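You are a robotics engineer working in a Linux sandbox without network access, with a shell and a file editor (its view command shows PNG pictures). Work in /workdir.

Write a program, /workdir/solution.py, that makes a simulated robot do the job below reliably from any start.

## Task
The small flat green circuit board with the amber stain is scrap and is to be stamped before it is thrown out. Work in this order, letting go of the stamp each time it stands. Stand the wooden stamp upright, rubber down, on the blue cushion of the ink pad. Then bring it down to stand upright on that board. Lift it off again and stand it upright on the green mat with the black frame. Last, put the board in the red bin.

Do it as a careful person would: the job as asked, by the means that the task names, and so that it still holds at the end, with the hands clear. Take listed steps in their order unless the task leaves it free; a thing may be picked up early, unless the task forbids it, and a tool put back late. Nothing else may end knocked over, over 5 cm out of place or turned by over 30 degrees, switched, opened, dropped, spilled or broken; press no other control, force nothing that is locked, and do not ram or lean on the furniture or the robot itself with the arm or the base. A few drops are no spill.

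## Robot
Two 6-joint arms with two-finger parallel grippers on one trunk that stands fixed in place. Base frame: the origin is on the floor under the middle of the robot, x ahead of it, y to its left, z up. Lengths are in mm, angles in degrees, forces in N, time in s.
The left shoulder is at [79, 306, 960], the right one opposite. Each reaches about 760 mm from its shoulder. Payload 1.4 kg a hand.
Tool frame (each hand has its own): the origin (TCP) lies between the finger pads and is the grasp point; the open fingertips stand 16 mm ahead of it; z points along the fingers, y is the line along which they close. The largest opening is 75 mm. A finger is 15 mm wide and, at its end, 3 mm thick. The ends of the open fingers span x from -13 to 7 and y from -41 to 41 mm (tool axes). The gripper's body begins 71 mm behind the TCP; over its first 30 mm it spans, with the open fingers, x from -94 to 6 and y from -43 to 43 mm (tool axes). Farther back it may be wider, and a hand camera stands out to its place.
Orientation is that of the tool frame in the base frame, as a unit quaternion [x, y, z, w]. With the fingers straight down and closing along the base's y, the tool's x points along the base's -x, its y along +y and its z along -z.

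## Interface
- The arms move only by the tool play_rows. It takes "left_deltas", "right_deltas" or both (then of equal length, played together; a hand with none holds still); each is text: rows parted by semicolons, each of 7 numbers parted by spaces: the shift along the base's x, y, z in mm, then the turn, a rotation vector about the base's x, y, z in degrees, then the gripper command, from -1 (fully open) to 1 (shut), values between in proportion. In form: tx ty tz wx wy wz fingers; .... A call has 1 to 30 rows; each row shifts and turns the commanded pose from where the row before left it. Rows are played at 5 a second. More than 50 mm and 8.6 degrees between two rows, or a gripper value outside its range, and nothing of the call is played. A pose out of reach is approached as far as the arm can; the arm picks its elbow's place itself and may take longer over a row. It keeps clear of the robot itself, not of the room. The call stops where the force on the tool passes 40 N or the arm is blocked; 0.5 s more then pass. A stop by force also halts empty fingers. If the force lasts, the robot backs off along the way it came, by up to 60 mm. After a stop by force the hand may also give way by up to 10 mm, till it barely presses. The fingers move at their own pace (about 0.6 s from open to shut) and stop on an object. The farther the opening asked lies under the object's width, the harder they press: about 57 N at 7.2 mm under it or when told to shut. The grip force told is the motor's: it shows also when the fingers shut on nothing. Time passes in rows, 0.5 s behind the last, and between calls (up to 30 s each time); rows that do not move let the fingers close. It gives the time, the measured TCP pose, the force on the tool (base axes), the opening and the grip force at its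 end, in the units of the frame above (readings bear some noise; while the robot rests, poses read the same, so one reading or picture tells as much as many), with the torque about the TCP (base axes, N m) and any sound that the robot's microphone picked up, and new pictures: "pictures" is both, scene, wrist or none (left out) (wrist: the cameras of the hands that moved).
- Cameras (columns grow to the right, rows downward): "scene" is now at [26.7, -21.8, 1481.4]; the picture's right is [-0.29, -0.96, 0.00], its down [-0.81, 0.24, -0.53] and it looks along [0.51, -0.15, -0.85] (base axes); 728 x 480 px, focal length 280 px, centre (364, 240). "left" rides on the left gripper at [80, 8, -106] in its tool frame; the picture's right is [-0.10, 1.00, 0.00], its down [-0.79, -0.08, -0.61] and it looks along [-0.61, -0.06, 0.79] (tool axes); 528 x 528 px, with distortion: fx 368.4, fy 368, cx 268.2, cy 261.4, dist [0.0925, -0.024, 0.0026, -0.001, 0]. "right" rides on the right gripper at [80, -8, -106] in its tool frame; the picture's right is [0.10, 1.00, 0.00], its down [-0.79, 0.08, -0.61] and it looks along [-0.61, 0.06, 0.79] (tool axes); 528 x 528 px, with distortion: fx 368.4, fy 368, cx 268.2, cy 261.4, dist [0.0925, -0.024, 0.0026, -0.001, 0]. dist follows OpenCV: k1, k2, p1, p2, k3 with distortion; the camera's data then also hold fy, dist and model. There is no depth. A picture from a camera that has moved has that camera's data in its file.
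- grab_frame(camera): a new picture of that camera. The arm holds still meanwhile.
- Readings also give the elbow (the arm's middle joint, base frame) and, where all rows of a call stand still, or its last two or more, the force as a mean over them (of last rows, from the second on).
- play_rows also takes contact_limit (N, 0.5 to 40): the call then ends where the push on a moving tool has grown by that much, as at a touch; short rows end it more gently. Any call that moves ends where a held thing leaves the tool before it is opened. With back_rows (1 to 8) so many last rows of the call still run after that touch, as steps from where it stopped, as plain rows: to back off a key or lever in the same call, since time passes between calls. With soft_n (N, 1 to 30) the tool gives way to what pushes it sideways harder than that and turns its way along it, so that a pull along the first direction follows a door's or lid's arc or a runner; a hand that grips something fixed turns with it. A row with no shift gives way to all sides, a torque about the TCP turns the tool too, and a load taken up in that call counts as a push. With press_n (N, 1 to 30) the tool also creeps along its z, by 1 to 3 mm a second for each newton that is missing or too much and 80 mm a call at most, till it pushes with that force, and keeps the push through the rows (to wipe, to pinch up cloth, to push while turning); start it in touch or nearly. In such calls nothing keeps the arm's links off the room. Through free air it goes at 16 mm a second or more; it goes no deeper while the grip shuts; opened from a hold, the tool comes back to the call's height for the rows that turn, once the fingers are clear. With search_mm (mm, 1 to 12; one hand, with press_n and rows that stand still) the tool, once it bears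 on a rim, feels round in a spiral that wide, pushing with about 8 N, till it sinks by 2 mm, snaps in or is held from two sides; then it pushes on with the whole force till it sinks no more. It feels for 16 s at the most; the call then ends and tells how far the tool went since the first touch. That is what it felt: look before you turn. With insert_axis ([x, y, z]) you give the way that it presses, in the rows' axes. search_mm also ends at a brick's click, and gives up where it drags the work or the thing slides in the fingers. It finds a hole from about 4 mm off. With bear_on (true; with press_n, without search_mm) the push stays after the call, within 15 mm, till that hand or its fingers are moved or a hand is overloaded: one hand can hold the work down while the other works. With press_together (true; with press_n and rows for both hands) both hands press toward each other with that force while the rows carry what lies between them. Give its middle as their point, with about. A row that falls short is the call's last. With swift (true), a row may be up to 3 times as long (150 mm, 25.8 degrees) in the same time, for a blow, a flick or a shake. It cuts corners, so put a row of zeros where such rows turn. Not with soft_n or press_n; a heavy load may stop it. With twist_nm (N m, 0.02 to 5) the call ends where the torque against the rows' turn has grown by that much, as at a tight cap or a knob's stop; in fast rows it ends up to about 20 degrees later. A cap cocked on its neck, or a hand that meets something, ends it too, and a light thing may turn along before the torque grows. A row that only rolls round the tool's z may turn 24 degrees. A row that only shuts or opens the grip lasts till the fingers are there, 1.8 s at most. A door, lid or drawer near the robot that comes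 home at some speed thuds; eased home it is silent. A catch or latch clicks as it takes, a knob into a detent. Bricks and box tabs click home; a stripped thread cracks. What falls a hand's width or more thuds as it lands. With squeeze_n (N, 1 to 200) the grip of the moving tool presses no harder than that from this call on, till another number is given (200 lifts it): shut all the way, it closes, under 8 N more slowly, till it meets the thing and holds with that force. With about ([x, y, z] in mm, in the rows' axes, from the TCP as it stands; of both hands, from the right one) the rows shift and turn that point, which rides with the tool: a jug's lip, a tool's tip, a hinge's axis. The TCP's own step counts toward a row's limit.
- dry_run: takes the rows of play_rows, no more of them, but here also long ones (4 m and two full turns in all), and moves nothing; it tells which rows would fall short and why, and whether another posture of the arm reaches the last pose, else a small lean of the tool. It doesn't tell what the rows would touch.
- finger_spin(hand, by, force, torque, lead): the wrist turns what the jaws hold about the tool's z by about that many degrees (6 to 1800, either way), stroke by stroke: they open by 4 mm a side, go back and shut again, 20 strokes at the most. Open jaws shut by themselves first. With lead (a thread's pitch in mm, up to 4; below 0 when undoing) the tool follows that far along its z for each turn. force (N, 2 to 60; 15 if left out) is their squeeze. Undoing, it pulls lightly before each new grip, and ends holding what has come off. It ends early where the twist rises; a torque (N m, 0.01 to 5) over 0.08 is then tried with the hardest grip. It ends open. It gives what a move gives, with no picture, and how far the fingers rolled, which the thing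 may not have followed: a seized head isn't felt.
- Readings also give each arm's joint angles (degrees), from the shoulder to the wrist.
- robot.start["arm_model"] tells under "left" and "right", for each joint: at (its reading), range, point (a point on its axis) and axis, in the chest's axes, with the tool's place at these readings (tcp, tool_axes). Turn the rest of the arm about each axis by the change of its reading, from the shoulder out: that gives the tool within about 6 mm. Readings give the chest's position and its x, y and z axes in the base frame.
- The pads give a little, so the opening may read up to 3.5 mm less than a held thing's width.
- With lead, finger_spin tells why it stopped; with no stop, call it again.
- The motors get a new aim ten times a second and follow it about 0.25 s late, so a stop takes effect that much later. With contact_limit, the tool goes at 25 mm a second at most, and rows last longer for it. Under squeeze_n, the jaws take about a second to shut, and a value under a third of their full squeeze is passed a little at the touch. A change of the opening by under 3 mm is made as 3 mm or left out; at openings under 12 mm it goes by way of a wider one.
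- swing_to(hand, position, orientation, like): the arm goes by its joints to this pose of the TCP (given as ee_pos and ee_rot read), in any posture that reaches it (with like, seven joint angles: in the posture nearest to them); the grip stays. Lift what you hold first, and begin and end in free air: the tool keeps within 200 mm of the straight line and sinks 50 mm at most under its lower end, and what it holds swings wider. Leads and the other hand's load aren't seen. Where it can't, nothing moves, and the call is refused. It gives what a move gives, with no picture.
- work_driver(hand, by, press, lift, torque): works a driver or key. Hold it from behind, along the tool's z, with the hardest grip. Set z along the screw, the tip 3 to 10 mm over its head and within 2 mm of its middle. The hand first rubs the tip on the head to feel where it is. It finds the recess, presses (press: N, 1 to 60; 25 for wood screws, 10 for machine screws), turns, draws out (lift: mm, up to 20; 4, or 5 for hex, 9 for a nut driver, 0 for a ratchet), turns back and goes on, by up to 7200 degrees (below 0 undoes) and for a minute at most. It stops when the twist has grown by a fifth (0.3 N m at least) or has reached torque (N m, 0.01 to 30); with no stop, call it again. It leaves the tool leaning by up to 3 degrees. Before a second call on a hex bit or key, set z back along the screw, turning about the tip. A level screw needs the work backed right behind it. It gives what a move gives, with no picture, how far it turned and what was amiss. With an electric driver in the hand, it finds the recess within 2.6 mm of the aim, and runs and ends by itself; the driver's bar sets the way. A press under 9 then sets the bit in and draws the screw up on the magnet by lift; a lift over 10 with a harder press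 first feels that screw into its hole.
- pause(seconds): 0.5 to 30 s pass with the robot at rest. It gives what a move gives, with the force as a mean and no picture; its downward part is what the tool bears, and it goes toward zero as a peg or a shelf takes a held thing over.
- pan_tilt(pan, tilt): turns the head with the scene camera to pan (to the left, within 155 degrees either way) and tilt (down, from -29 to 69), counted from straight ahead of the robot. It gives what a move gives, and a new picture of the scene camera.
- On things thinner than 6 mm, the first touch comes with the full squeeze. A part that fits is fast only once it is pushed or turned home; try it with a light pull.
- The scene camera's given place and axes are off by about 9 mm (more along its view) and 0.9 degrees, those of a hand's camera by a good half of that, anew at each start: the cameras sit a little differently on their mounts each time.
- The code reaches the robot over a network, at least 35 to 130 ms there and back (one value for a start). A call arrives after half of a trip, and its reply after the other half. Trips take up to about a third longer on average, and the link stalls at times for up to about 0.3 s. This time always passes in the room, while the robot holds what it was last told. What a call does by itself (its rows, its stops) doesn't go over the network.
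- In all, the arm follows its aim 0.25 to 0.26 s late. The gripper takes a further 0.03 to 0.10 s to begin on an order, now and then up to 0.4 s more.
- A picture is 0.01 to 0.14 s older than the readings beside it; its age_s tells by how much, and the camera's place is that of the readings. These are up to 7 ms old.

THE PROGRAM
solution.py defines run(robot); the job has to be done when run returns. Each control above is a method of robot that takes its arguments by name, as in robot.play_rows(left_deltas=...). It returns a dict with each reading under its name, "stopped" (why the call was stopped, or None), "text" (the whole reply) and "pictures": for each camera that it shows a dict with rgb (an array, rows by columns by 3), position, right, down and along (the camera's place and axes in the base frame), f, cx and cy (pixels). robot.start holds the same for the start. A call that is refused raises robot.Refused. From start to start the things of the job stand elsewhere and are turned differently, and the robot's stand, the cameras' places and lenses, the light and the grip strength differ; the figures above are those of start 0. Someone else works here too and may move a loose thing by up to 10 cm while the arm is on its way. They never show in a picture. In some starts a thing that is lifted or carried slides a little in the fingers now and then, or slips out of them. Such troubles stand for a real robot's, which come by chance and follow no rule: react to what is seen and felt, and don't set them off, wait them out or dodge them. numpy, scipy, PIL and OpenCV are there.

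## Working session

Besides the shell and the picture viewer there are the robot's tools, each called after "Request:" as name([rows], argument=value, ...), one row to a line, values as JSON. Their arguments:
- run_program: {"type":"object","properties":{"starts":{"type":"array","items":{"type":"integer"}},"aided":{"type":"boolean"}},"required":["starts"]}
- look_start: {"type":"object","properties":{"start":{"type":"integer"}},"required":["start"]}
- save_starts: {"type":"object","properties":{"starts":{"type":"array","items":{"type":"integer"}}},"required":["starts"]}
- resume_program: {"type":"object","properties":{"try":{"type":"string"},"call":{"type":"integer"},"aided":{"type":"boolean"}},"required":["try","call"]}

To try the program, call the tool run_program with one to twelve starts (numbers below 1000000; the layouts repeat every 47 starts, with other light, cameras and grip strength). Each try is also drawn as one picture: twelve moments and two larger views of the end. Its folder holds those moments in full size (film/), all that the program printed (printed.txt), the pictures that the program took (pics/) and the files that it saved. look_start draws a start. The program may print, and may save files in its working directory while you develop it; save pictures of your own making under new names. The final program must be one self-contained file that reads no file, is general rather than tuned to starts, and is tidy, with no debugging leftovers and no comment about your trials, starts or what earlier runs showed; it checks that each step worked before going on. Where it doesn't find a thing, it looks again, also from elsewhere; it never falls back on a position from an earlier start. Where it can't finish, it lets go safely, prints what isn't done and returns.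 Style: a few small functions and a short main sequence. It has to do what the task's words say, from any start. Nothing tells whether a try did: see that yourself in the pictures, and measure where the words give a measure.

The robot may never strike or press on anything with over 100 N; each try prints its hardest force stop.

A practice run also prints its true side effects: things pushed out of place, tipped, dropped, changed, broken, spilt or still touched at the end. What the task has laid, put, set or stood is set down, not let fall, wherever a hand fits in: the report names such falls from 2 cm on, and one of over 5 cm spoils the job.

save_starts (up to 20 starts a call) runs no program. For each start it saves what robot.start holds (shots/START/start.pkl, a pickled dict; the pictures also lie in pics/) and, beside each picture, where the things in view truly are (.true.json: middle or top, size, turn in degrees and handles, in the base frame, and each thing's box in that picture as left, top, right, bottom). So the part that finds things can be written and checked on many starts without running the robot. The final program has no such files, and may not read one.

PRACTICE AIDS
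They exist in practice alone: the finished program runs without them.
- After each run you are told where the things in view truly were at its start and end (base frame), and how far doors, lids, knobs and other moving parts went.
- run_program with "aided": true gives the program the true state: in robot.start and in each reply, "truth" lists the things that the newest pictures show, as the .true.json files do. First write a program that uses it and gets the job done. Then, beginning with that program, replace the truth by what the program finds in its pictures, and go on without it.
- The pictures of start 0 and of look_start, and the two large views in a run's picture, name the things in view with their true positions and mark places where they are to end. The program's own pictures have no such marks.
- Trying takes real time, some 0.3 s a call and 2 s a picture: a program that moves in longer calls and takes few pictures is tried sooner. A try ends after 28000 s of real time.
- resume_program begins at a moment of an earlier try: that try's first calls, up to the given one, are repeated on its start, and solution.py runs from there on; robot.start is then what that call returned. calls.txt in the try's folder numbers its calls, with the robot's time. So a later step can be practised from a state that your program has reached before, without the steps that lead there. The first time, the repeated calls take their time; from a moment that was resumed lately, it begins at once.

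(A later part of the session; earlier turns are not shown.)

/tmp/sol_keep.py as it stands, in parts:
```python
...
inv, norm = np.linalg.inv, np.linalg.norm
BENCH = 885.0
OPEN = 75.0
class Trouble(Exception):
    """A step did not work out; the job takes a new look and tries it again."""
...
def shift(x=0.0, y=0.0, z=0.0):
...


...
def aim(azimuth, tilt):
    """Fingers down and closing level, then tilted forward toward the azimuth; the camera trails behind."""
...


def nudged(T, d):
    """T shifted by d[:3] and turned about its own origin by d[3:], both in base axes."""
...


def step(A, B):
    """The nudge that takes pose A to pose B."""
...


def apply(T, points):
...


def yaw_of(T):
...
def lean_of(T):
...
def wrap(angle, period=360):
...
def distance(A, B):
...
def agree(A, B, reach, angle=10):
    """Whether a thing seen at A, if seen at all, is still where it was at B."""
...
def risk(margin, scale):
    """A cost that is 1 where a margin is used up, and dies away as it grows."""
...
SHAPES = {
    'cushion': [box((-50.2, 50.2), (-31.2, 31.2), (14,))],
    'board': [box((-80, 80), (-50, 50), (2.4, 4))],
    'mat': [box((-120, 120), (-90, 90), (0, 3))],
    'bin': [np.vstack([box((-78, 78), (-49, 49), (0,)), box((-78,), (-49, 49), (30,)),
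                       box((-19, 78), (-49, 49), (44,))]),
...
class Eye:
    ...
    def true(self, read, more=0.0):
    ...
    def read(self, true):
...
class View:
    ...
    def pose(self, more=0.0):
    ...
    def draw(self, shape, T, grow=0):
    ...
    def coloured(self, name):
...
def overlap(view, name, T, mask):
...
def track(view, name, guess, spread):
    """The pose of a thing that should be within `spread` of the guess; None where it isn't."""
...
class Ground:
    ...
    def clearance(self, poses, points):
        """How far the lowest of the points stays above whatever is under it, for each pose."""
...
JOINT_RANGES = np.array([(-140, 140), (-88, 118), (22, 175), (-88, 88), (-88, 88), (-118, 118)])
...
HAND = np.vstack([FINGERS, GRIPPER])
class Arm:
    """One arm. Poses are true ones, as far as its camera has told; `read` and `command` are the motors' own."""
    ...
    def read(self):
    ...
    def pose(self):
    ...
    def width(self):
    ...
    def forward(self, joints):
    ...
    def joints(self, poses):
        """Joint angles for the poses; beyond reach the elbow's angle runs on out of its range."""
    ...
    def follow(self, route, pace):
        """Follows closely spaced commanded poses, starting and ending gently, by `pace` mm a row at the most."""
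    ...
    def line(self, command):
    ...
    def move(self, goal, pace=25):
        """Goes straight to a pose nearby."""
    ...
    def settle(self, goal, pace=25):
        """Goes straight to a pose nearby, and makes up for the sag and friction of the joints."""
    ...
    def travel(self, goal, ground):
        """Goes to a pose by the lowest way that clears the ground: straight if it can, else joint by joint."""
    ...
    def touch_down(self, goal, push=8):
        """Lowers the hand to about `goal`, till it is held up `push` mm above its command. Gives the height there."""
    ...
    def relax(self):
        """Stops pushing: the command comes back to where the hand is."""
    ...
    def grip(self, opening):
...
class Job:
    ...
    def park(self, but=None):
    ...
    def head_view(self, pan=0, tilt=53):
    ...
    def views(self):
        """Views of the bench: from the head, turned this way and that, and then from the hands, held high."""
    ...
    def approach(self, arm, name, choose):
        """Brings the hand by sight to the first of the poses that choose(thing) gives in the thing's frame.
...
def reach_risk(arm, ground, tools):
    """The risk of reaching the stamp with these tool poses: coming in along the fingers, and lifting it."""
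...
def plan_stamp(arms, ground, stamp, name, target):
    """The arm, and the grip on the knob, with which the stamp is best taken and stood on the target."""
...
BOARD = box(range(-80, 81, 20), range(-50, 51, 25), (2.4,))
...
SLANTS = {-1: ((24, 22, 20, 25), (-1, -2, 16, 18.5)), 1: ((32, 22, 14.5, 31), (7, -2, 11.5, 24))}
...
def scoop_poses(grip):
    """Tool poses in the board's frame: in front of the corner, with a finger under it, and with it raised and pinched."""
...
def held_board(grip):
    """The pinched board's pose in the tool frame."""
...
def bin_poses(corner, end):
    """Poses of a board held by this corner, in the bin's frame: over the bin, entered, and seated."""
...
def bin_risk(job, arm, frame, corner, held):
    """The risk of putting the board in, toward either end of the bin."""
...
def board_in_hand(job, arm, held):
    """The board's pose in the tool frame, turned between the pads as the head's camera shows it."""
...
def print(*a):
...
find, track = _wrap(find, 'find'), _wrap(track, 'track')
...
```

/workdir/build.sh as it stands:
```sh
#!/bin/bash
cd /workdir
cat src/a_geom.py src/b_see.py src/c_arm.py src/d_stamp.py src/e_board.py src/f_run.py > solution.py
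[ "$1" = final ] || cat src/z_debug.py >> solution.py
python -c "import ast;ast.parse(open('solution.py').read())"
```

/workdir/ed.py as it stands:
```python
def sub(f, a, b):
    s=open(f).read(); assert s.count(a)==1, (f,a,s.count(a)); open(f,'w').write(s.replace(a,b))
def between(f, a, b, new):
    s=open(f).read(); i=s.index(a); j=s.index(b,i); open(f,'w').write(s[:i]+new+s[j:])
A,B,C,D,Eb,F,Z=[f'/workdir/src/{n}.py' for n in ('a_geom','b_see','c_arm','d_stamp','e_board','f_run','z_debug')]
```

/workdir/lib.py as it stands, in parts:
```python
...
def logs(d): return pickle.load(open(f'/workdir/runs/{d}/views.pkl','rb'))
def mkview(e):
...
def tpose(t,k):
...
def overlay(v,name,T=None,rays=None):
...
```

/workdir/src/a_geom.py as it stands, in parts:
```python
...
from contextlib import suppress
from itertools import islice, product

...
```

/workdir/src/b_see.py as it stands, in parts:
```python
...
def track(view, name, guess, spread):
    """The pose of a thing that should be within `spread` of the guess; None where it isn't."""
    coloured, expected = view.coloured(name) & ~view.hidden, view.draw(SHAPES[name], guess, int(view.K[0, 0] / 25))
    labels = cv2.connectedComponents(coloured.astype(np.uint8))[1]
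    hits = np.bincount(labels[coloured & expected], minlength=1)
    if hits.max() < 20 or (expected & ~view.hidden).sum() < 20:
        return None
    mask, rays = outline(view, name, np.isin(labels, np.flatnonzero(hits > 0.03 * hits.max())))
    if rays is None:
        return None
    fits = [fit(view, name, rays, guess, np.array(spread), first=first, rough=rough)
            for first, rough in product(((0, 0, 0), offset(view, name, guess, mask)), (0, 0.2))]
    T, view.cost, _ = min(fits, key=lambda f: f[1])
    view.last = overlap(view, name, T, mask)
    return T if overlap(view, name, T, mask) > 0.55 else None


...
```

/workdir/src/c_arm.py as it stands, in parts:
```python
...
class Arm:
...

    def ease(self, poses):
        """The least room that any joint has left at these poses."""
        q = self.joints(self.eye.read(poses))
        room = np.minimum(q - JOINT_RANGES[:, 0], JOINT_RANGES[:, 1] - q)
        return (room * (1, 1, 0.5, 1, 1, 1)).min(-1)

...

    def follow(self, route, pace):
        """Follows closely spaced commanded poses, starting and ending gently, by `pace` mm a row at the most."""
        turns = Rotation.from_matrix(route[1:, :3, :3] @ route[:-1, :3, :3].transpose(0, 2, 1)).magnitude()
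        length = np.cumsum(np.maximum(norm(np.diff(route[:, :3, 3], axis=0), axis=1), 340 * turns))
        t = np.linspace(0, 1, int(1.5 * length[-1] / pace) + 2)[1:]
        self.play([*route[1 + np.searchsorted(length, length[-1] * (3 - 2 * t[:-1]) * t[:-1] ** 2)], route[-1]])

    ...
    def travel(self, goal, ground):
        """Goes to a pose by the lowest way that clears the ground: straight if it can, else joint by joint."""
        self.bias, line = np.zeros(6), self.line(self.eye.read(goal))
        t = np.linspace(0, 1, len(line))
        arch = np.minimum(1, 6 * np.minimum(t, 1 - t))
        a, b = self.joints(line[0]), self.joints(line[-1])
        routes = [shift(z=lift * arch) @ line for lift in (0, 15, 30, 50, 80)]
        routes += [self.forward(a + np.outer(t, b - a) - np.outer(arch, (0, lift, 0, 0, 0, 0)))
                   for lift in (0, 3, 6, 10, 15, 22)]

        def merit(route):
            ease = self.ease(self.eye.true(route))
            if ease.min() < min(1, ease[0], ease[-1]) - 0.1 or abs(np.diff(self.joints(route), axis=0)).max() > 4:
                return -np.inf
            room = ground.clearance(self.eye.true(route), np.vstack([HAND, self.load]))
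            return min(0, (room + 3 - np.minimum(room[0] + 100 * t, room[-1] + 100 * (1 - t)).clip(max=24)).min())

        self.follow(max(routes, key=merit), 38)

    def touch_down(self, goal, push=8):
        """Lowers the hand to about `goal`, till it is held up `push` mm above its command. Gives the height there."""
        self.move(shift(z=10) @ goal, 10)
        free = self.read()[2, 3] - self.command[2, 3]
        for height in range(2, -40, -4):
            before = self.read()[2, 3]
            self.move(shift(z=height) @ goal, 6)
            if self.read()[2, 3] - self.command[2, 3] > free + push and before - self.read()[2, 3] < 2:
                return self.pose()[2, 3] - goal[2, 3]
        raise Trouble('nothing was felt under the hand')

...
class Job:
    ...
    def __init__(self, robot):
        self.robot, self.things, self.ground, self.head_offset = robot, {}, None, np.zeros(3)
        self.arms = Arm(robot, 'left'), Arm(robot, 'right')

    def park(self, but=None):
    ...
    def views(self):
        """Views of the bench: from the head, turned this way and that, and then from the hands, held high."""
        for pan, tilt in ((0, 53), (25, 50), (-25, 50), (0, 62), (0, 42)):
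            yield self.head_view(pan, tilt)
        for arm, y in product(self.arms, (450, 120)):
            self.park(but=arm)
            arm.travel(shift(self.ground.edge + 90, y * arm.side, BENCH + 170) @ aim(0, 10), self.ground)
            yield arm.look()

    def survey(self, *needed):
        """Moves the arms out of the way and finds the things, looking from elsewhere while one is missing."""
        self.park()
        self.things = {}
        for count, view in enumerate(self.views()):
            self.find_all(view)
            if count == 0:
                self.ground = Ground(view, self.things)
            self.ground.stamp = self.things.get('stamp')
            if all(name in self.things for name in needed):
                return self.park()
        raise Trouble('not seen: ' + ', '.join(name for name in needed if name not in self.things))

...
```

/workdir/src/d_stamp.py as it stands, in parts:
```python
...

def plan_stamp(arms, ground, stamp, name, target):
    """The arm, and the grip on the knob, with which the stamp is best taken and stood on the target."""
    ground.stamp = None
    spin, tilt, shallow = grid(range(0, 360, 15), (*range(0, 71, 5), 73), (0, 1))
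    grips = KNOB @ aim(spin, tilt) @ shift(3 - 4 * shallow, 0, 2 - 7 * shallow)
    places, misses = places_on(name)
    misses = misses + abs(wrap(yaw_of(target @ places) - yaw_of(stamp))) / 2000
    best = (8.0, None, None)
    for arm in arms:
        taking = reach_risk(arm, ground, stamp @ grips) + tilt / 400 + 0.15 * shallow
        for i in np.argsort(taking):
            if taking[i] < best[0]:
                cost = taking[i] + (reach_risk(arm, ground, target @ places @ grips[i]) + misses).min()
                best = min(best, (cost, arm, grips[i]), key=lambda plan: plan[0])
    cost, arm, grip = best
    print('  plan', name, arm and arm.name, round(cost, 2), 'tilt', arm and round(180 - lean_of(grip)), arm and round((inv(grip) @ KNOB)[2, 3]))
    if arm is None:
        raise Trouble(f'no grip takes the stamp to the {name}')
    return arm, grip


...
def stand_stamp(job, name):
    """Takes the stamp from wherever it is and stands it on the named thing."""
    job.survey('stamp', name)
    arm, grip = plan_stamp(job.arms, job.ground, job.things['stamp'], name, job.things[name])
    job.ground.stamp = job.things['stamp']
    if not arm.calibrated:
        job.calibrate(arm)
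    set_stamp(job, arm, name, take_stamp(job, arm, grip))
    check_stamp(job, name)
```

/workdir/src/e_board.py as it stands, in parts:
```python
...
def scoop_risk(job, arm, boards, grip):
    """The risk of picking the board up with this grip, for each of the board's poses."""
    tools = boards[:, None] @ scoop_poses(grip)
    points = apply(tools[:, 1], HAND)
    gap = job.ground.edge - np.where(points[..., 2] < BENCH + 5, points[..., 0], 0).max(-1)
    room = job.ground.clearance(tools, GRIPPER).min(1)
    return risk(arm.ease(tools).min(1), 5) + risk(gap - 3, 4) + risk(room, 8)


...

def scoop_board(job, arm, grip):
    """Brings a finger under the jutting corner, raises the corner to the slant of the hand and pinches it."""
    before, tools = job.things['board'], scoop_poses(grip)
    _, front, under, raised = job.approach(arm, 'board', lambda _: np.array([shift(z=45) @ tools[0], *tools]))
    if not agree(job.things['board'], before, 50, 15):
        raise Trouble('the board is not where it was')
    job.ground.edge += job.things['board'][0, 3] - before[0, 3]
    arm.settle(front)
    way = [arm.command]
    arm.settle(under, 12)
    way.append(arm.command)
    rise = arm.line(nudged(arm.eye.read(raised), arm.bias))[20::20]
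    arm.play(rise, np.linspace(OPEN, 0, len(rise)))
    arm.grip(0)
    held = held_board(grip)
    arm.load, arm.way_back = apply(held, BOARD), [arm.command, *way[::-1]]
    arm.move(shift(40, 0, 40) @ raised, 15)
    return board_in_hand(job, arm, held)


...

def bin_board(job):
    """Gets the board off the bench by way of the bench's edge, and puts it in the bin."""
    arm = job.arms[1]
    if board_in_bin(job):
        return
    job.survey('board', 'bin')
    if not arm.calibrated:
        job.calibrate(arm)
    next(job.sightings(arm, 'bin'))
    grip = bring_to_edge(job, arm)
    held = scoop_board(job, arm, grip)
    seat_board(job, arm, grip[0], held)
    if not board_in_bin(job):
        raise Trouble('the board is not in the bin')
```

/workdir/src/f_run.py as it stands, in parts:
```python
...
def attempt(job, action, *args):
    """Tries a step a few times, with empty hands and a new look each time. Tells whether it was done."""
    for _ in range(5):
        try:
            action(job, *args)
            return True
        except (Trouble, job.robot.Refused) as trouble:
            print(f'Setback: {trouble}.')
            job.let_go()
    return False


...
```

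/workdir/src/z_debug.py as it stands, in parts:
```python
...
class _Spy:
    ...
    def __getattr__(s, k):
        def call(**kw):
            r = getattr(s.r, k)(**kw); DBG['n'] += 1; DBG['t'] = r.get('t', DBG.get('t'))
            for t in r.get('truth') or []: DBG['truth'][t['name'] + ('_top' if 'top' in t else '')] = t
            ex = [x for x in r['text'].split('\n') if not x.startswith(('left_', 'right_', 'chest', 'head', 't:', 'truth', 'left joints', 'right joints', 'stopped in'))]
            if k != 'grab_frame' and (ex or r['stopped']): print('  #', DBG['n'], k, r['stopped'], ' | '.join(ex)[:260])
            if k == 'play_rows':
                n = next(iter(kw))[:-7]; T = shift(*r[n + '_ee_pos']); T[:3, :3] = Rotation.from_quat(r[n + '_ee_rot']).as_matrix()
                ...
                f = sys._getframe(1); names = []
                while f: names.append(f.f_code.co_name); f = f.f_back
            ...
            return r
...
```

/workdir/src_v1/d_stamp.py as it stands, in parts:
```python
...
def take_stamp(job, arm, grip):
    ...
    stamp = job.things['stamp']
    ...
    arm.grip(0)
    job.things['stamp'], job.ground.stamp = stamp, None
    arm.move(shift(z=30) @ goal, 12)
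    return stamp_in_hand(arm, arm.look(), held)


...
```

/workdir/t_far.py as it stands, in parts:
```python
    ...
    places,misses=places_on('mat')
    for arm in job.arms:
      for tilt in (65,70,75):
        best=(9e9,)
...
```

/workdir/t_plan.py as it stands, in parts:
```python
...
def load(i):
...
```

Request:
resume_program(try="020_start26", call=162, aided=true)

```text
start 26: the program ran to its end; ended at 316 s after 13 calls; force stops 0; side effects: soldered board is still touched; picture: runs/022_start26/film.png
truly, at the start (base frame, mm): rubber stamp middle [431.0, 359.0, 924.0], turned -18.0 degrees; ink pad top [460.0, 132.0, 899.0], turned -88.0 degrees; freshly soldered board middle [470.0, -194.0, 887.0], turned -4.0 degrees; cleaning jig middle [690.0, -100.0, 889.0], turned -90.0 degrees; red reject bin top [469.0, -402.0, 888.0], turned 164.0 degrees; red reject bin middle [468.0, -402.0, 907.0], turned 164.0 degrees; ink pad middle [496.0, 133.0, 893.0], turned -88.0 degrees; route card middle [620.0, 350.0, 886.0], turned -90.0 degrees; hexagon socket middle [655.0, -431.0, 916.0], turned to 0.0 degrees (shut 0.0, open 360.0); driver spindle middle [655.0, -455.0, 916.0], slid to -0.0 (shut 0.0, open 8.0); grey screw dish middle [660.0, -330.0, 892.0], turned -90.0 degrees; antistatic brush middle [615.0, 130.0, 902.0], turned -80.0 degrees; amber standoff driver middle [673.0, -570.0, 913.0], turned -180.0 degrees
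truly, at the end (base frame, mm): rubber stamp middle [696.0, -96.0, 927.0], turned 177.0 degrees; ink pad top [460.0, 132.0, 899.0], turned -88.0 degrees; freshly soldered board middle [382.0, -130.0, 928.0], turned -6.0 degrees; cleaning jig middle [690.0, -100.0, 889.0], turned -90.0 degrees; red reject bin top [469.0, -402.0, 888.0], turned 164.0 degrees; ink pad middle [496.0, 133.0, 893.0], turned -88.0 degrees; red reject bin middle [468.0, -402.0, 907.0], turned 164.0 degrees; antistatic brush middle [615.0, 130.0, 902.0], turned -80.0 degrees; grey screw dish middle [660.0, -330.0, 892.0], turned -90.0 degrees
truly, parts that move: hexagon socket turns from 0 (shut) to 360 (open) degrees: 0 at the start, 0 to 0 on the way, 0 at the end; driver spindle slides from 0 (shut) to 8 (open) mm: -0 at the start, -0 to -0 on the way, -0 at the end; feed rate dial turns from -45 (shut) to 45 (open) degrees: -45 at the start, -45 to -45 on the way, -45 at the end; bowl feeder switch turns from -12 (shut) to 12 (open) degrees: -12 at the start, -12 to -12 on the way, -12 at the end; conveyor main switch turns from -45 (shut) to 45 (open) degrees: 45 at the start, 45 to 45 on the way, 45 at the end; green send button slides from 0 (shut) to 4 (open) mm: -0 at the start, -0 to -0 on the way, -0 at the end; red stop button slides from 0 (shut) to 4 (open) mm: -0 at the start, -0 to -0 on the way, -0 at the end; blue return button slides from 0 (shut) to 4 (open) mm: -0 at the start, -0 to -0 on the way, -0 at the end
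0 [326.7, -106.2, 914.1] [-0.4, 0.0, -2.6] 68.8 [([354.0, -130.0, 887.0], 2.0, 0)]
1 [326.5, -106.4, 918.6] [1.1, 0.6, -2.1] 62.7 [([354.0, -130.0, 890.0], 2.0, 4)]
2 [326.2, -106.4, 922.0] [1.1, 0.4, -1.8] 56.6 [([355.0, -131.0, 892.0], 2.0, 5)]
3 [327.0, -106.2, 926.0] [0.8, 0.8, -2.9] 49.8 [([357.0, -131.0, 896.0], 1.0, 7)]
4 [327.0, -106.7, 932.3] [0.3, -2.7, -1.1] 43.7 [([357.0, -131.0, 900.0], 2.0, 12)]
5 [326.9, -107.2, 934.5] [-0.1, 4.0, -3.1] 37.8 [([358.0, -132.0, 903.0], 2.0, 14)]
6 [326.5, -107.8, 940.0] [0.5, -0.6, -1.9] 30.8 [([359.0, -132.0, 908.0], 3.0, 17)]
7 [327.4, -106.8, 941.7] [0.9, 1.2, -2.0] 24.9 [([361.0, -132.0, 911.0], 2.0, 18)]
8 [327.0, -107.5, 946.4] [0.1, -0.9, -2.7] 18.8 [([361.0, -132.0, 915.0], 2.0, 20)]
9 [327.5, -106.7, 950.2] [-0.2, 2.0, -2.1] 12.7 [([378.0, -129.0, 913.0], -6.0, 21)]
10 [327.5, -106.5, 953.4] [-0.2, 0.6, -2.4] 5.7 [([379.0, -130.0, 917.0], -5.0, 24)]
11 [328.0, -106.4, 957.7] [0.3, 1.4, -2.0] 0.8 [([382.0, -130.0, 928.0], -6.0, 19)]
12 [328.0, -106.4, 957.8] [-0.3, 0.5, -1.8] 0.8 [([382.0, -130.0, 928.0], -6.0, 19)]
```

```bash
cd /workdir && sed -n '/^   > 7[6-9]/,/^Setback/p' runs/020_start24/log.txt | cut -c1-170 | head -16; grep -n "^  7[0-9] \|^  76" runs/020_start32/log.txt | cut -c1-150 | tail -4;  grep "find bin head" runs/020_start14/log.txt | cut -c1-60 | tr '\n' ';'; python - <<'E'
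import cv2,glob,numpy as np
a=cv2.imread(sorted(glob.glob('runs/020_start24/dbg/083_*'))[0])
b=cv2.imread(sorted(glob.glob('runs/020_start32/dbg/076_stamp*'))[0])
f=sorted(glob.glob('runs/020_start14/dbg/16*_bin*scene*'));print(f)
c=cv2.imread(f[0])
b=cv2.resize(b[200:332,270:402],(528,528),interpolation=cv2.INTER_CUBIC)
c=cv2.resize(c[160:336,380:556],(528,528),interpolation=cv2.INTER_CUBIC)
cv2.imwrite('v/a.png',np.hstack([a,b,c]))
E
```

```text
   > 76 follow move set_stamp [ 366.2 -155.7 1005.7] lag [-2.   0.8 -6.4 -0.4  0.8 -0.2] F [ 0.5  0.9 -2.1] w 75.0
   > 77 follow travel park [ 191.  -527.1 1077.7] lag [ 1.   2.9 -2.8  0.3  0.1  0.7] F [ 0.5  1.  -1.7] w 75.0
   > 78 follow travel park [ 191.  -527.1 1077.7] lag [ 1.   2.9 -2.8  0.3  0.1  0.7] F [-0.4  1.  -2. ] w 75.0
  79 find stamp head ov 0.75 [ 396.2 -121.   883.4] yaw 156 lean 1.0 err [ 4.9 -6.6] 1 true z 890.0 tilt 0 
  79 track stamp head ov 0.75 [ 394.4 -120.4  887.1] yaw 156 lean 1.5 err [ 2.6 -6. ] 1 true z 890.0 tilt 0 
  stands board spare 31.9
  TRUE board spare 33.0 tilt 0
  80 find stamp head ov 0.75 [ 396.3 -121.   883.4] yaw 156 lean 1.1 err [ 4.8 -6.6] 1 true z 890.0 tilt 0 
  80 track stamp head ov 0.75 [ 394.5 -120.5  887. ] yaw 156 lean 1.6 err [ 2.5 -6. ] 1 true z 890.0 tilt 0 
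  plan mat right 0.29 tilt 60 -2
   > 81 follow travel take_stamp [ 372.8 -204.7  986.9] lag [ -8.6 -14.5   1.3  -0.4   1.6  -5.7] F [-3.7  1.2 -1.4] w 75.0
   > 82 follow travel take_stamp [ 381.  -193.7  982.8] lag [-0.4 -3.5 -2.8 -0.6 -0.  -0.6] F [-3.2  1.7 -1.2] w 75.0
  83 track stamp hand ov 0.44  
Setback: the stamp is not where it was.
92:  76 track stamp head ov 0.72 [364.3  11.6 918.4] yaw -176 lean 102.6 err [14.3 -7.2] -3 true z 890.0 tilt 0 
96:  77 find stamp head ov 0.73 [393.2  13.2 884.9] yaw 4 lean 1.5 err [ 6.2 -7.6] -3 true z 890.0 tilt 0 
97:  77 track stamp head ov 0.72 [391.   13.2 888.9] yaw 4 lean 1.6 err [ 4.  -7.5] -3 true z 890.0 tilt 0 
100:  79 track stamp hand ov 0.92 [390.2  14.6 886.5] yaw 7 lean 0.4 err [ 2.3 -6.6] 0 true z 890.0 tilt 0 
  167 find bin head ov 0.00  ;  168 find bin head ov 0.00  ;  169 find bin head ov 0.00  ;  170 find bin head ov 0.00  ;  171 find bin head ov 0.00  ;  175 find bin head ov 0.00  ;  176 find bin head ov 0.00  ;  177 find bin head ov 0.00  ;  178 find bin head ov 0.00  ;  179 find bin head ov 0.00  ;  182 find bin head ov 0.00  ;['runs/020_start14/dbg/167_bin99_scene.jpg', 'runs/020_start14/dbg/168_bin102_scene.jpg', 'runs/020_start14/dbg/169_bin104_scene.jpg']
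```

View /workdir/v/a.png

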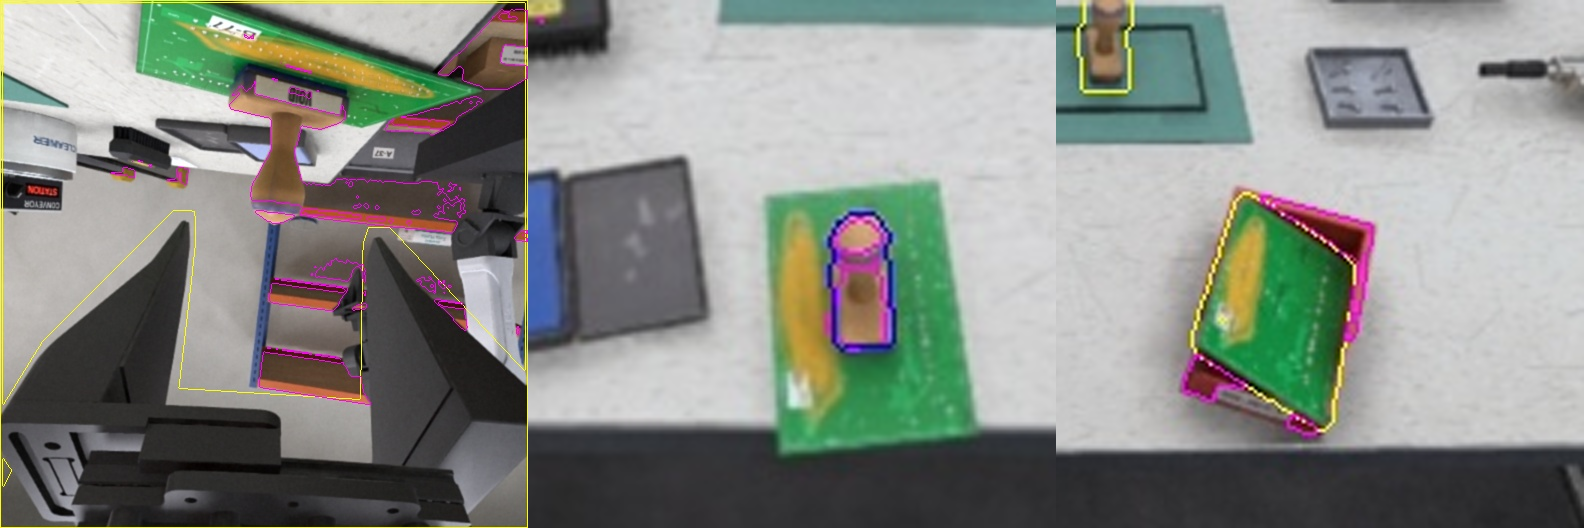

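```bash
cd /workdir && cat t_replay.py lib.py; ls runs | tr '\n' ' '
```

```text
from lib import *
import os
src=open('/workdir/src/b_see.py').read()
class R: pass
def mkarm(name):
    r=R();r.start=pickle.load(open('shots/0/start.pkl','rb'));return Arm(r,name)
def replay(d):
    out=[];arms={1:mkarm('left'),-1:mkarm('right')};seen=set()
    for e in logs(d):
        if not e['close']: continue
        side=1 if camera_pose(e['pic'])[:3,3]@np.zeros(3)==0 and (inv(e['carrier'])@camera_pose(e['pic']))[1,3]>0 else -1
        arm=arms[side];q=arm.joints(e['carrier']);ch=norm(q-arm.last_look);arm.last_look=q
        arm.eye.cov=arm.eye.cov+np.diag((0.3+ch/40)*np.array([1,1,1,4]))**2
        if e['kind']!='find' or not e['truth'][e['name']] or e['name']=='mat' or e['T'] is None: continue
        v=View(e['pic'],arm.eye,e['carrier'],e['mount']);v.hidden=e['hidden'].copy()
        T=find(v,e['name'],*e['args']);P=tpose(e['truth'][e['name']],e['name'])
        if T is None: continue
        out.append((*(T-P)[:2,3],wrap(yaw_of(T)-yaw_of(P),180)))
    return np.array(out)
mode=sys.argv[1]
if mode!='0':
    exec(src.replace("root @ x[6:] if learn else []]","np.r_[root @ x[6:], view.carrier[2, :3] @ (view.eye.error + x[6:])[:3] / %s] if learn else []]"%mode))
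al=[]
for d in sorted(os.listdir('runs')):
    if d[:3] in ('016','017'):
        o=replay(d)[:16];al.append(o);print(d,len(o),'xy rms %.1f max %.1f yaw rms %.1f max %.1f'%(np.sqrt((o[:,:2]**2).sum(1).mean()),norm(o[:,:2],axis=1).max(),np.sqrt((o[:,2]**2).mean()),abs(o[:,2]).max()))
o=np.vstack(al);print(mode,'ALL xy rms %.1f yaw rms %.1f'%(np.sqrt((o[:,:2]**2).sum(1).mean()),np.sqrt((o[:,2]**2).mean())))
import sys,pickle,json,time,glob
exec(''.join(open(f'/workdir/src/{f}.py').read() for f in ('a_geom','b_see','c_arm','d_stamp','e_board')))
np.set_printoptions(precision=1,suppress=True,linewidth=200)
def logs(d): return pickle.load(open(f'/workdir/runs/{d}/views.pkl','rb'))
def mkview(e):
    eye=Eye(1,1);eye.error,eye.cov=e['eye'][0].copy(),e['eye'][1].copy()
    v=View(e['pic'],eye,e['carrier'] if e['close'] else None,e['mount']);v.hidden=e['hidden'].copy();return v
def tpose(t,k):
    return shift(*t.get('top',t.get('centre'))[:2],t['foot_top_z'][0] if k=='stamp' else BENCH)@turn(z=t['yaw'])@shift(x=-3.5*(k=='bin'))
def overlay(v,name,T=None,rays=None):
    im=(v.rgb.clip(0,1.27)*200).astype(np.uint8)[...,::-1].copy()
    for m,c in ((v.hidden,(0,255,255)),(v.coloured(name),(255,0,255)),(None if T is None else v.draw(SHAPES[name],T),(255,0,0))):
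        if m is not None: cv2.drawContours(im,cv2.findContours(m.astype(np.uint8),cv2.RETR_LIST,1)[0],-1,c,1)
    if rays is not None:
        for u in v.pixels(apply(v.pose(),np.c_[rays,np.ones(len(rays))]*100)): cv2.circle(im,tuple(u.round().astype(int)),1,(0,0,255),-1)
    return im
002_start1 005_start1 006_start1 007_start1 007_start21 007_start24 008_start1 009_start10 009_start29 010_start0 011_start0 012_start0 012_start45 012_start9 013_start0 013_start10 014_start0 014_start10 014_start17 014_start3 015_start0 015_start10 015_start17 015_start3 016_start0 016_start17 016_start2 016_start3 016_start30 016_start45 016_start46 016_start9 017_start2 017_start45 017_start46 017_start9 018_start11 018_start12 018_start4 018_start45 018_start5 018_start6 018_start7 018_start8 019_start13 019_start14 019_start15 019_start16 019_start18 019_start19 019_start20 019_start21 019_start22 019_start23 020_start14 020_start22 020_start24 020_start25 020_start26 020_start27 020_start28 020_start29 020_start31 020_start32 021_start31 022_start26 
```

```bash
cd /workdir && python - <<'E'
from ed import *
sub(B,"""    view.last = overlap(view, name, T, mask)
    return T if overlap(view, name, T, mask) > 0.55 else None
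""","""    mask &= view.draw(SHAPES[name], T, int(view.K[0, 0] / 15))  # the background may be of a like colour
    view.last = overlap(view, name, T, mask)
    return T if overlap(view, name, T, mask) > 0.55 else None
""")
E
cat > t_track.py <<'E'
from lib import *
import os
ims=[]
for d in sorted(os.listdir('runs')):
    if not d.startswith(tuple(sys.argv[1:])) or not os.path.exists(f'runs/{d}/views.pkl'): continue
    for e in logs(d):
        if e['kind']=='track' and e['close'] and e['T'] is None:
            v=mkview(e); v.last=None; T=track(v,e['name'],*e['args']); t=e['truth'][e['name']]
            print(d,e['n'],e['name'],v.last,None if T is None else ((T-tpose(t,e['name']))[:3,3],lean_of(T),wrap(yaw_of(T)-t['yaw'],180)),'guess off',distance(e['args'][0],tpose(t,e['name'])).round())
            if T is not None and len(ims)<3: ims.append(overlay(v,e['name'],T))
if ims: cv2.imwrite('v/a.png',np.hstack(ims))
E
python t_track.py 016 017 018 019 020
```

```text
017_start9 92 stamp 0.4236806067628779 None guess off 25.0
020_start24 83 stamp 0.7598285364360073 (array([2.1, 3.3, 3. ]), np.float64(0.7422000493731706), np.float64(-2.054963174274178)) guess off 6.0
020_start24 91 stamp 0.75877565893356 (array([2. , 3.2, 3.4]), np.float64(0.9763758395917922), np.float64(-2.5054420191416966)) guess off 6.0
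020_start24 99 stamp 0.7570388349514563 (array([2. , 3.2, 3.2]), np.float64(0.9407310009777431), np.float64(-2.411784844634326)) guess off 7.0
020_start24 107 stamp 0.7544091181763647 (array([2.1, 3.3, 2.9]), np.float64(1.457574039650014), np.float64(-2.6532816863571043)) guess off 7.0
020_start24 115 stamp 0.7611795987430505 (array([2.4, 3.7, 3.5]), np.float64(0.769709486833572), np.float64(-2.619181993229688)) guess off 6.0
```

```bash
cd /workdir && cp -r src src_v3 && python - <<'E'
from ed import *
# --- body clearance
between(C,"    def ease(self, poses):","    def follow(self, route, pace):",'''    def body_room(self, poses):
        """How far the hand's camera and wrist stay from the two shoulders, and from the beam that bears them."""
        x, y, z = np.moveaxis(apply(poses, [(88, 0, -118), (-70, 0, -135)]), -1, 0)
        own = norm([x - 60, y - 300 * self.side, (z - 1030).clip(0)], axis=0) - 92
        other = np.hypot(x - 60, y + 300 * self.side) - 150
        beam = np.hypot((x - 90).clip(0), (z - 915).clip(0)) - (40, 60)
        return np.min([own, other, beam], (0, -1))

    def ease(self, poses):
        """The least room that any joint has left at these poses; 3 mm from the robot's body count as a degree."""
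        poses = self.eye.read(poses)
        q = self.joints(poses)
        room = np.minimum(q - JOINT_RANGES[:, 0], JOINT_RANGES[:, 1] - q)
        return np.minimum((room * (1, 1, 0.5, 1, 1, 1)).min(-1), self.body_room(poses) / 3)

    def rows(self, commands, openings):
        """The argument that takes the hand from its present command through these ones."""
        rows = [(*step(a, b), 1 - 2 * opening / OPEN) for a, b, opening in zip([self.command, *commands], commands, openings)]
        return {self.name + '_deltas': ';'.join(' '.join(f'{v:.3f}' for v in row) for row in rows)}

    def reaches(self, route):
        """Whether the robot itself finds the route in reach."""
        return 'short' not in self.robot.dry_run(**self.rows(route[8::8], repeat(self.opening)))['text']

    def play(self, commands, openings=None):
        """Plays commanded poses as rows, and one more that stands still."""
        openings = [self.opening] * len(commands) if openings is None else list(openings)
        commands, openings, self.opening = [*commands, commands[-1]], openings + openings[-1:], openings[-1]
        for first in range(0, len(commands), 30):
            self.reply = self.robot.play_rows(**self.rows(commands[first:first + 30], openings[first:]))
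            self.command = commands[first:first + 30][-1]
            if self.reply['stopped'] or 'out of reach' in self.reply['text']:
                self.command, self.bias = self.read(), np.zeros(6)
                raise Trouble(f"the {self.name} arm stopped: {self.reply['stopped'] or 'out of reach'}")

''')
between(C,"        routes += [self.forward(a + np.outer(t, b - a)","    def touch_down",'''        routes += [self.forward(a + np.outer(t, b - a) - np.outer(arch, (0, lift, stretch, 0, 0, 0)))
                   for stretch, lift in product((0, 15), (0, 3, 6, 10, 15, 22))]

        def fault(route):
            ease, room = self.ease(self.eye.true(route)), ground.clearance(self.eye.true(route), np.vstack([HAND, self.load]))
            strain = min(1, ease[0], ease[-1]) - 0.1 - ease.min()
            jump = abs(np.diff(self.joints(route), axis=0)).max() > 4
            lack = np.minimum(room[0] + 100 * t, room[-1] + 100 * (1 - t)).clip(max=24) - 3 - room
            return max(0, lack.max()) + 10 * max(0, strain) + 1000 * jump

        faults = np.array([fault(route) for route in routes])
        for i in np.argsort(faults, kind='stable'):
            if faults[i] < faults.min() + 20 and self.reaches(routes[i]):
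                return self.follow(routes[i], 38)
        raise Trouble(f'the {self.name} arm finds no way')

''')
sub(A,"from itertools import islice, product","from itertools import islice, product, repeat")
# --- variety
sub(C,"""        self.arms = Arm(robot, 'left'), Arm(robot, 'right')
""","""        self.arms, self.tried = (Arm(robot, 'left'), Arm(robot, 'right')), []

    def staleness(self, tools):
        \"\"\"A cost for grips that are turned much like those with which the present step has already failed.\"\"\"
        return 0.1 * sum((tools[..., :3, :3] * T[:3, :3]).sum((-1, -2)) > 2.8 for T in self.tried) ** 2
""")
sub(D,"def plan_stamp(arms, ground, stamp, name, target):","def plan_stamp(job, name):")
sub(D,"    ground.stamp = None\n    spin,","    ground, stamp, target = job.ground, job.things['stamp'], job.things[name]\n    ground.stamp = None\n    spin,")
sub(D,"    for arm in arms:\n        taking = reach_risk(arm, ground, stamp @ grips) + tilt / 400 + 0.15 * shallow","    for arm in job.arms:\n        taking = reach_risk(arm, ground, stamp @ grips) + job.staleness(stamp @ grips) + tilt / 400 + 0.15 * shallow")
sub(D,"    return arm, grip\n","    ground.stamp = stamp\n    job.tried.append(stamp @ grip)\n    return arm, grip\n")
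sub(D,"""    arm, grip = plan_stamp(job.arms, job.ground, job.things['stamp'], name, job.things[name])
    job.ground.stamp = job.things['stamp']
""","""    arm, grip = plan_stamp(job, name)
""")
sub(Eb,"+ risk(gap - 3, 4) + risk(room, 8)","+ risk(gap - 3, 4) + risk(room, 8) + job.staleness(tools[:, 1])")
sub(F,"    for _ in range(5):\n","    job.tried = []\n    for _ in range(5):\n")
# --- board in hand
between(Eb,"def scoop_board","def bin_board",'''def board_in_hand(view, arm, held, gap):
    """The board's pose in the tool frame as the head's camera shows it: it may have slid between the pads.

    `gap` is the shift from where the head's camera shows things nearby to where the arm finds them.
    """
    seen = track(view, 'board', inv(gap) @ arm.pose() @ held, (25, 25, 5, 3, 3, 20))
    if seen is None or arm.width() > 8:
        raise Trouble('the board is not in the hand')
    slid = step(held, inv(arm.pose()) @ gap @ seen)
    print('  in hand', slid, 'gap', gap[:2, 3])
    held = nudged(held, slid * (1, 0, 1, 0, 1, 0))
    arm.load = apply(held, BOARD)
    return held


def scoop_board(job, arm, grip):
    """Brings a finger under the jutting corner, raises the corner to the slant of the hand and pinches it."""
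    before, tools = job.things['board'], scoop_poses(grip)
    job.tried.append(before @ tools[1])
    _, front, under, raised = job.approach(arm, 'board', lambda _: np.array([shift(z=45) @ tools[0], *tools]))
    board = front @ inv(tools[0])
    job.ground.edge += board[0, 3] - before[0, 3]
    arm.settle(front)
    seen = track(job.head_view(), 'board', board, (25, 25, 0.5, 0.2, 0.2, 8))
    if not agree(board, before, 50, 15) or not agree(seen, board, 45, 15):
        raise Trouble('the board is not where it was')
    way = [arm.command]
    arm.settle(under, 12)
    way.append(arm.command)
    rise = arm.line(nudged(arm.eye.read(raised), arm.bias))[20::20]
    arm.play(rise, np.linspace(OPEN, 0, len(rise)))
    arm.grip(0)
    arm.way_back = [arm.command, *way[::-1]]
    arm.move(shift(40, 0, 40) @ raised, 15)
    return board_in_hand(job.head_view(), arm, held_board(grip), shift(*(board - seen)[:2, 3]))


def seat_board(job, arm, corner, held):
    """Brings the board over the bin by sight, lowers it by feel, slides it home, lets go and backs out."""
    def tools(frame):
        return bin_poses(corner, list(SLANTS)[bin_risk(job, arm, frame, corner, held).argmin()]) @ inv(held)

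    places = job.approach(arm, 'bin', tools) @ held
    gap = shift(*(job.things['bin'] - job.from_head['bin'])[:2, 3])
    if norm(gap[:3, 3]) < 45:
        held = board_in_hand(job.head_view(), arm, held, gap)
    over, entered, seated = places @ inv(held)
    arm.settle(shift(z=-20) @ over)
    height = arm.touch_down(entered, 5)
    arm.move(shift(z=height + 7) @ seated, 8)
    print('  heights', height, arm.touch_down(shift(z=height - 8) @ seated, 5) + height - 8)
    arm.relax()
    arm.grip(16)
    arm.move(arm.pose() @ shift(z=-60), 10)


def board_in_bin(job):
    """Whether the head's camera shows the board's green amid the red of the bin."""
    job.park()
    view = job.head_view()
    around = 'bin' in job.things and view.draw(SHAPES['bin'], job.things['bin'], 25)
    red, green = view.coloured('bin') & around, view.coloured('board') & around
    if red.sum() < 40:
        return False
    inside = cv2.fillConvexPoly(np.zeros(red.shape, np.uint8), cv2.convexHull(cv2.findNonZero(red.view(np.uint8))), 1) > 0
    print('  green', (green & inside).sum(), inside.sum(), green.sum())
    return (green & inside).sum() > max(0.15 * inside.sum(), 0.55 * green.sum())


''')
sub(C,"""            if all(name in self.things for name in needed):
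""","""            if all(name in self.things for name in needed):
                self.from_head = dict(self.things)
""")
sub(C,"self.robot, self.things, self.ground, self.head_offset = robot, {}, None, np.zeros(3)","self.robot, self.things, self.from_head, self.ground, self.head_offset = robot, {}, {}, None, np.zeros(3)")
E
cat > /tmp/t.py <<'E'
from lib import *
r=type('R',(),{})();r.start=pickle.load(open('shots/0/start.pkl','rb'));arm=Arm(r,'right')
for z,tilt,dx in product((110,130,150),(10,20),(30,90)):
    print(z,tilt,dx,[arm.ease(shift(e+dx,-y,BENCH+z)@aim(0,tilt)).round() for e in (316,416) for y in (450,120)])
for d in sorted(glob.glob('runs/01[89]*')+glob.glob('runs/020*')):
    L=logs(d[5:]);e=L[-1]
    if e['close'] or 'Done' not in open(d+'/printed.txt').read(): continue
    v=mkview(e);T=tpose(e['truth']['bin'],'bin');around=v.draw(SHAPES['bin'],T,25)
    red,green=v.coloured('bin')&around,v.coloured('board')&around
    inside=cv2.fillConvexPoly(np.zeros(red.shape,np.uint8),cv2.convexHull(cv2.findNonZero(red.view(np.uint8))),1)>0
    b=e['truth']['board']['centre']
    print(d[5:],red.sum(),'%.2f %.2f'%((green&inside).sum()/inside.sum(),(green&inside).sum()/green.sum()),apply(inv(T),[b])[0],end=' | ')
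E
cp /tmp/t.py t_tmp.py; python t_tmp.py
```

```text
110 10 30 [np.float64(16.0), np.float64(15.0), np.float64(7.0), np.float64(4.0)]
110 10 90 [np.float64(12.0), np.float64(10.0), np.float64(-14.0), np.float64(-16.0)]
110 20 30 [np.float64(26.0), np.float64(25.0), np.float64(23.0), np.float64(20.0)]
110 20 90 [np.float64(25.0), np.float64(24.0), np.float64(12.0), np.float64(8.0)]
130 10 30 [np.float64(11.0), np.float64(10.0), np.float64(0.0), np.float64(-3.0)]
130 10 90 [np.float64(7.0), np.float64(5.0), np.float64(-18.0), np.float64(-20.0)]
130 20 30 [np.float64(22.0), np.float64(21.0), np.float64(17.0), np.float64(15.0)]
130 20 90 [np.float64(20.0), np.float64(19.0), np.float64(6.0), np.float64(-5.0)]
150 10 30 [np.float64(6.0), np.float64(5.0), np.float64(-8.0), np.float64(-18.0)]
150 10 90 [np.float64(1.0), np.float64(-1.0), np.float64(-23.0), np.float64(-24.0)]
150 20 30 [np.float64(17.0), np.float64(16.0), np.float64(12.0), np.float64(9.0)]
150 20 90 [np.float64(16.0), np.float64(14.0), np.float64(-7.0), np.float64(-9.0)]
018_start11 699 0.55 0.79 [ 3.2 -7.1 40. ] | 018_start4 1053 0.60 0.87 [-7.2  3.2 39. ] | 018_start45 1031 0.53 0.85 [ 5.9  3.5 39. ] | 018_start5 3274 0.36 0.98 [-8.3 -2.1 38. ] | 018_start6 862 0.59 0.95 [ 4.9  2.6 39. ] | 018_start7 953 0.53 0.88 [ 5.7 -3.5 39. ] | 018_start8 1971 0.30 0.74 [-9.3  0.4 38. ] | 019_start13 1334 0.35 0.95 [-7.9 -0.8 38. ] | 019_start15 1096 0.55 0.79 [ 5.7 -3.5 39. ] | 019_start16 2089 0.27 0.74 [-17.6   2.3  39. ] | 019_start18 929 0.46 0.99 [-7.2 -1.6 38. ] | 019_start19 1026 0.56 0.66 [ 4.7  5.2 39. ] | 019_start20 1423 0.40 0.84 [-8.5 -0.9 39. ] | 019_start21 2314 0.35 0.87 [-8.7 -0.3 38. ] | 019_start23 2105 0.33 0.87 [-12.9  -2.3  39. ] | 020_start14 1219 0.63 1.00 [-7.6  1.1 38. ] | 020_start22 1247 0.55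 0.96 [ 4.3  7.8 40. ] | 020_start26 2179 0.37 0.48 [-43.5 -10.3  38. ] | 020_start27 1730 0.37 0.87 [-6.5 -1.  38. ] | 020_start28 1480 0.48 0.97 [ 5.8 -2.8 39. ] | 020_start29 1973 0.38 0.98 [-8.6 -1.6 38. ] | 
```

```bash
cd /workdir && python - <<'E'
from ed import *
sub(Eb,"0.55 * green.sum()","0.4 * green.sum()")
sub(C,"""            arm.travel(shift(self.ground.edge + 90, y * arm.side, BENCH + 170) @ aim(0, 10), self.ground)
""","""            arm.travel(shift(self.ground.edge + 30, y * arm.side, BENCH + 140) @ aim(0, 20), self.ground)
""")
sub(Z,"if k != 'grab_frame' and (ex or r['stopped']):","if k != 'grab_frame' and (ex or r['stopped']) and ex != ['every row is in reach']:")
E
./build.sh
```

```text
(no output)
```

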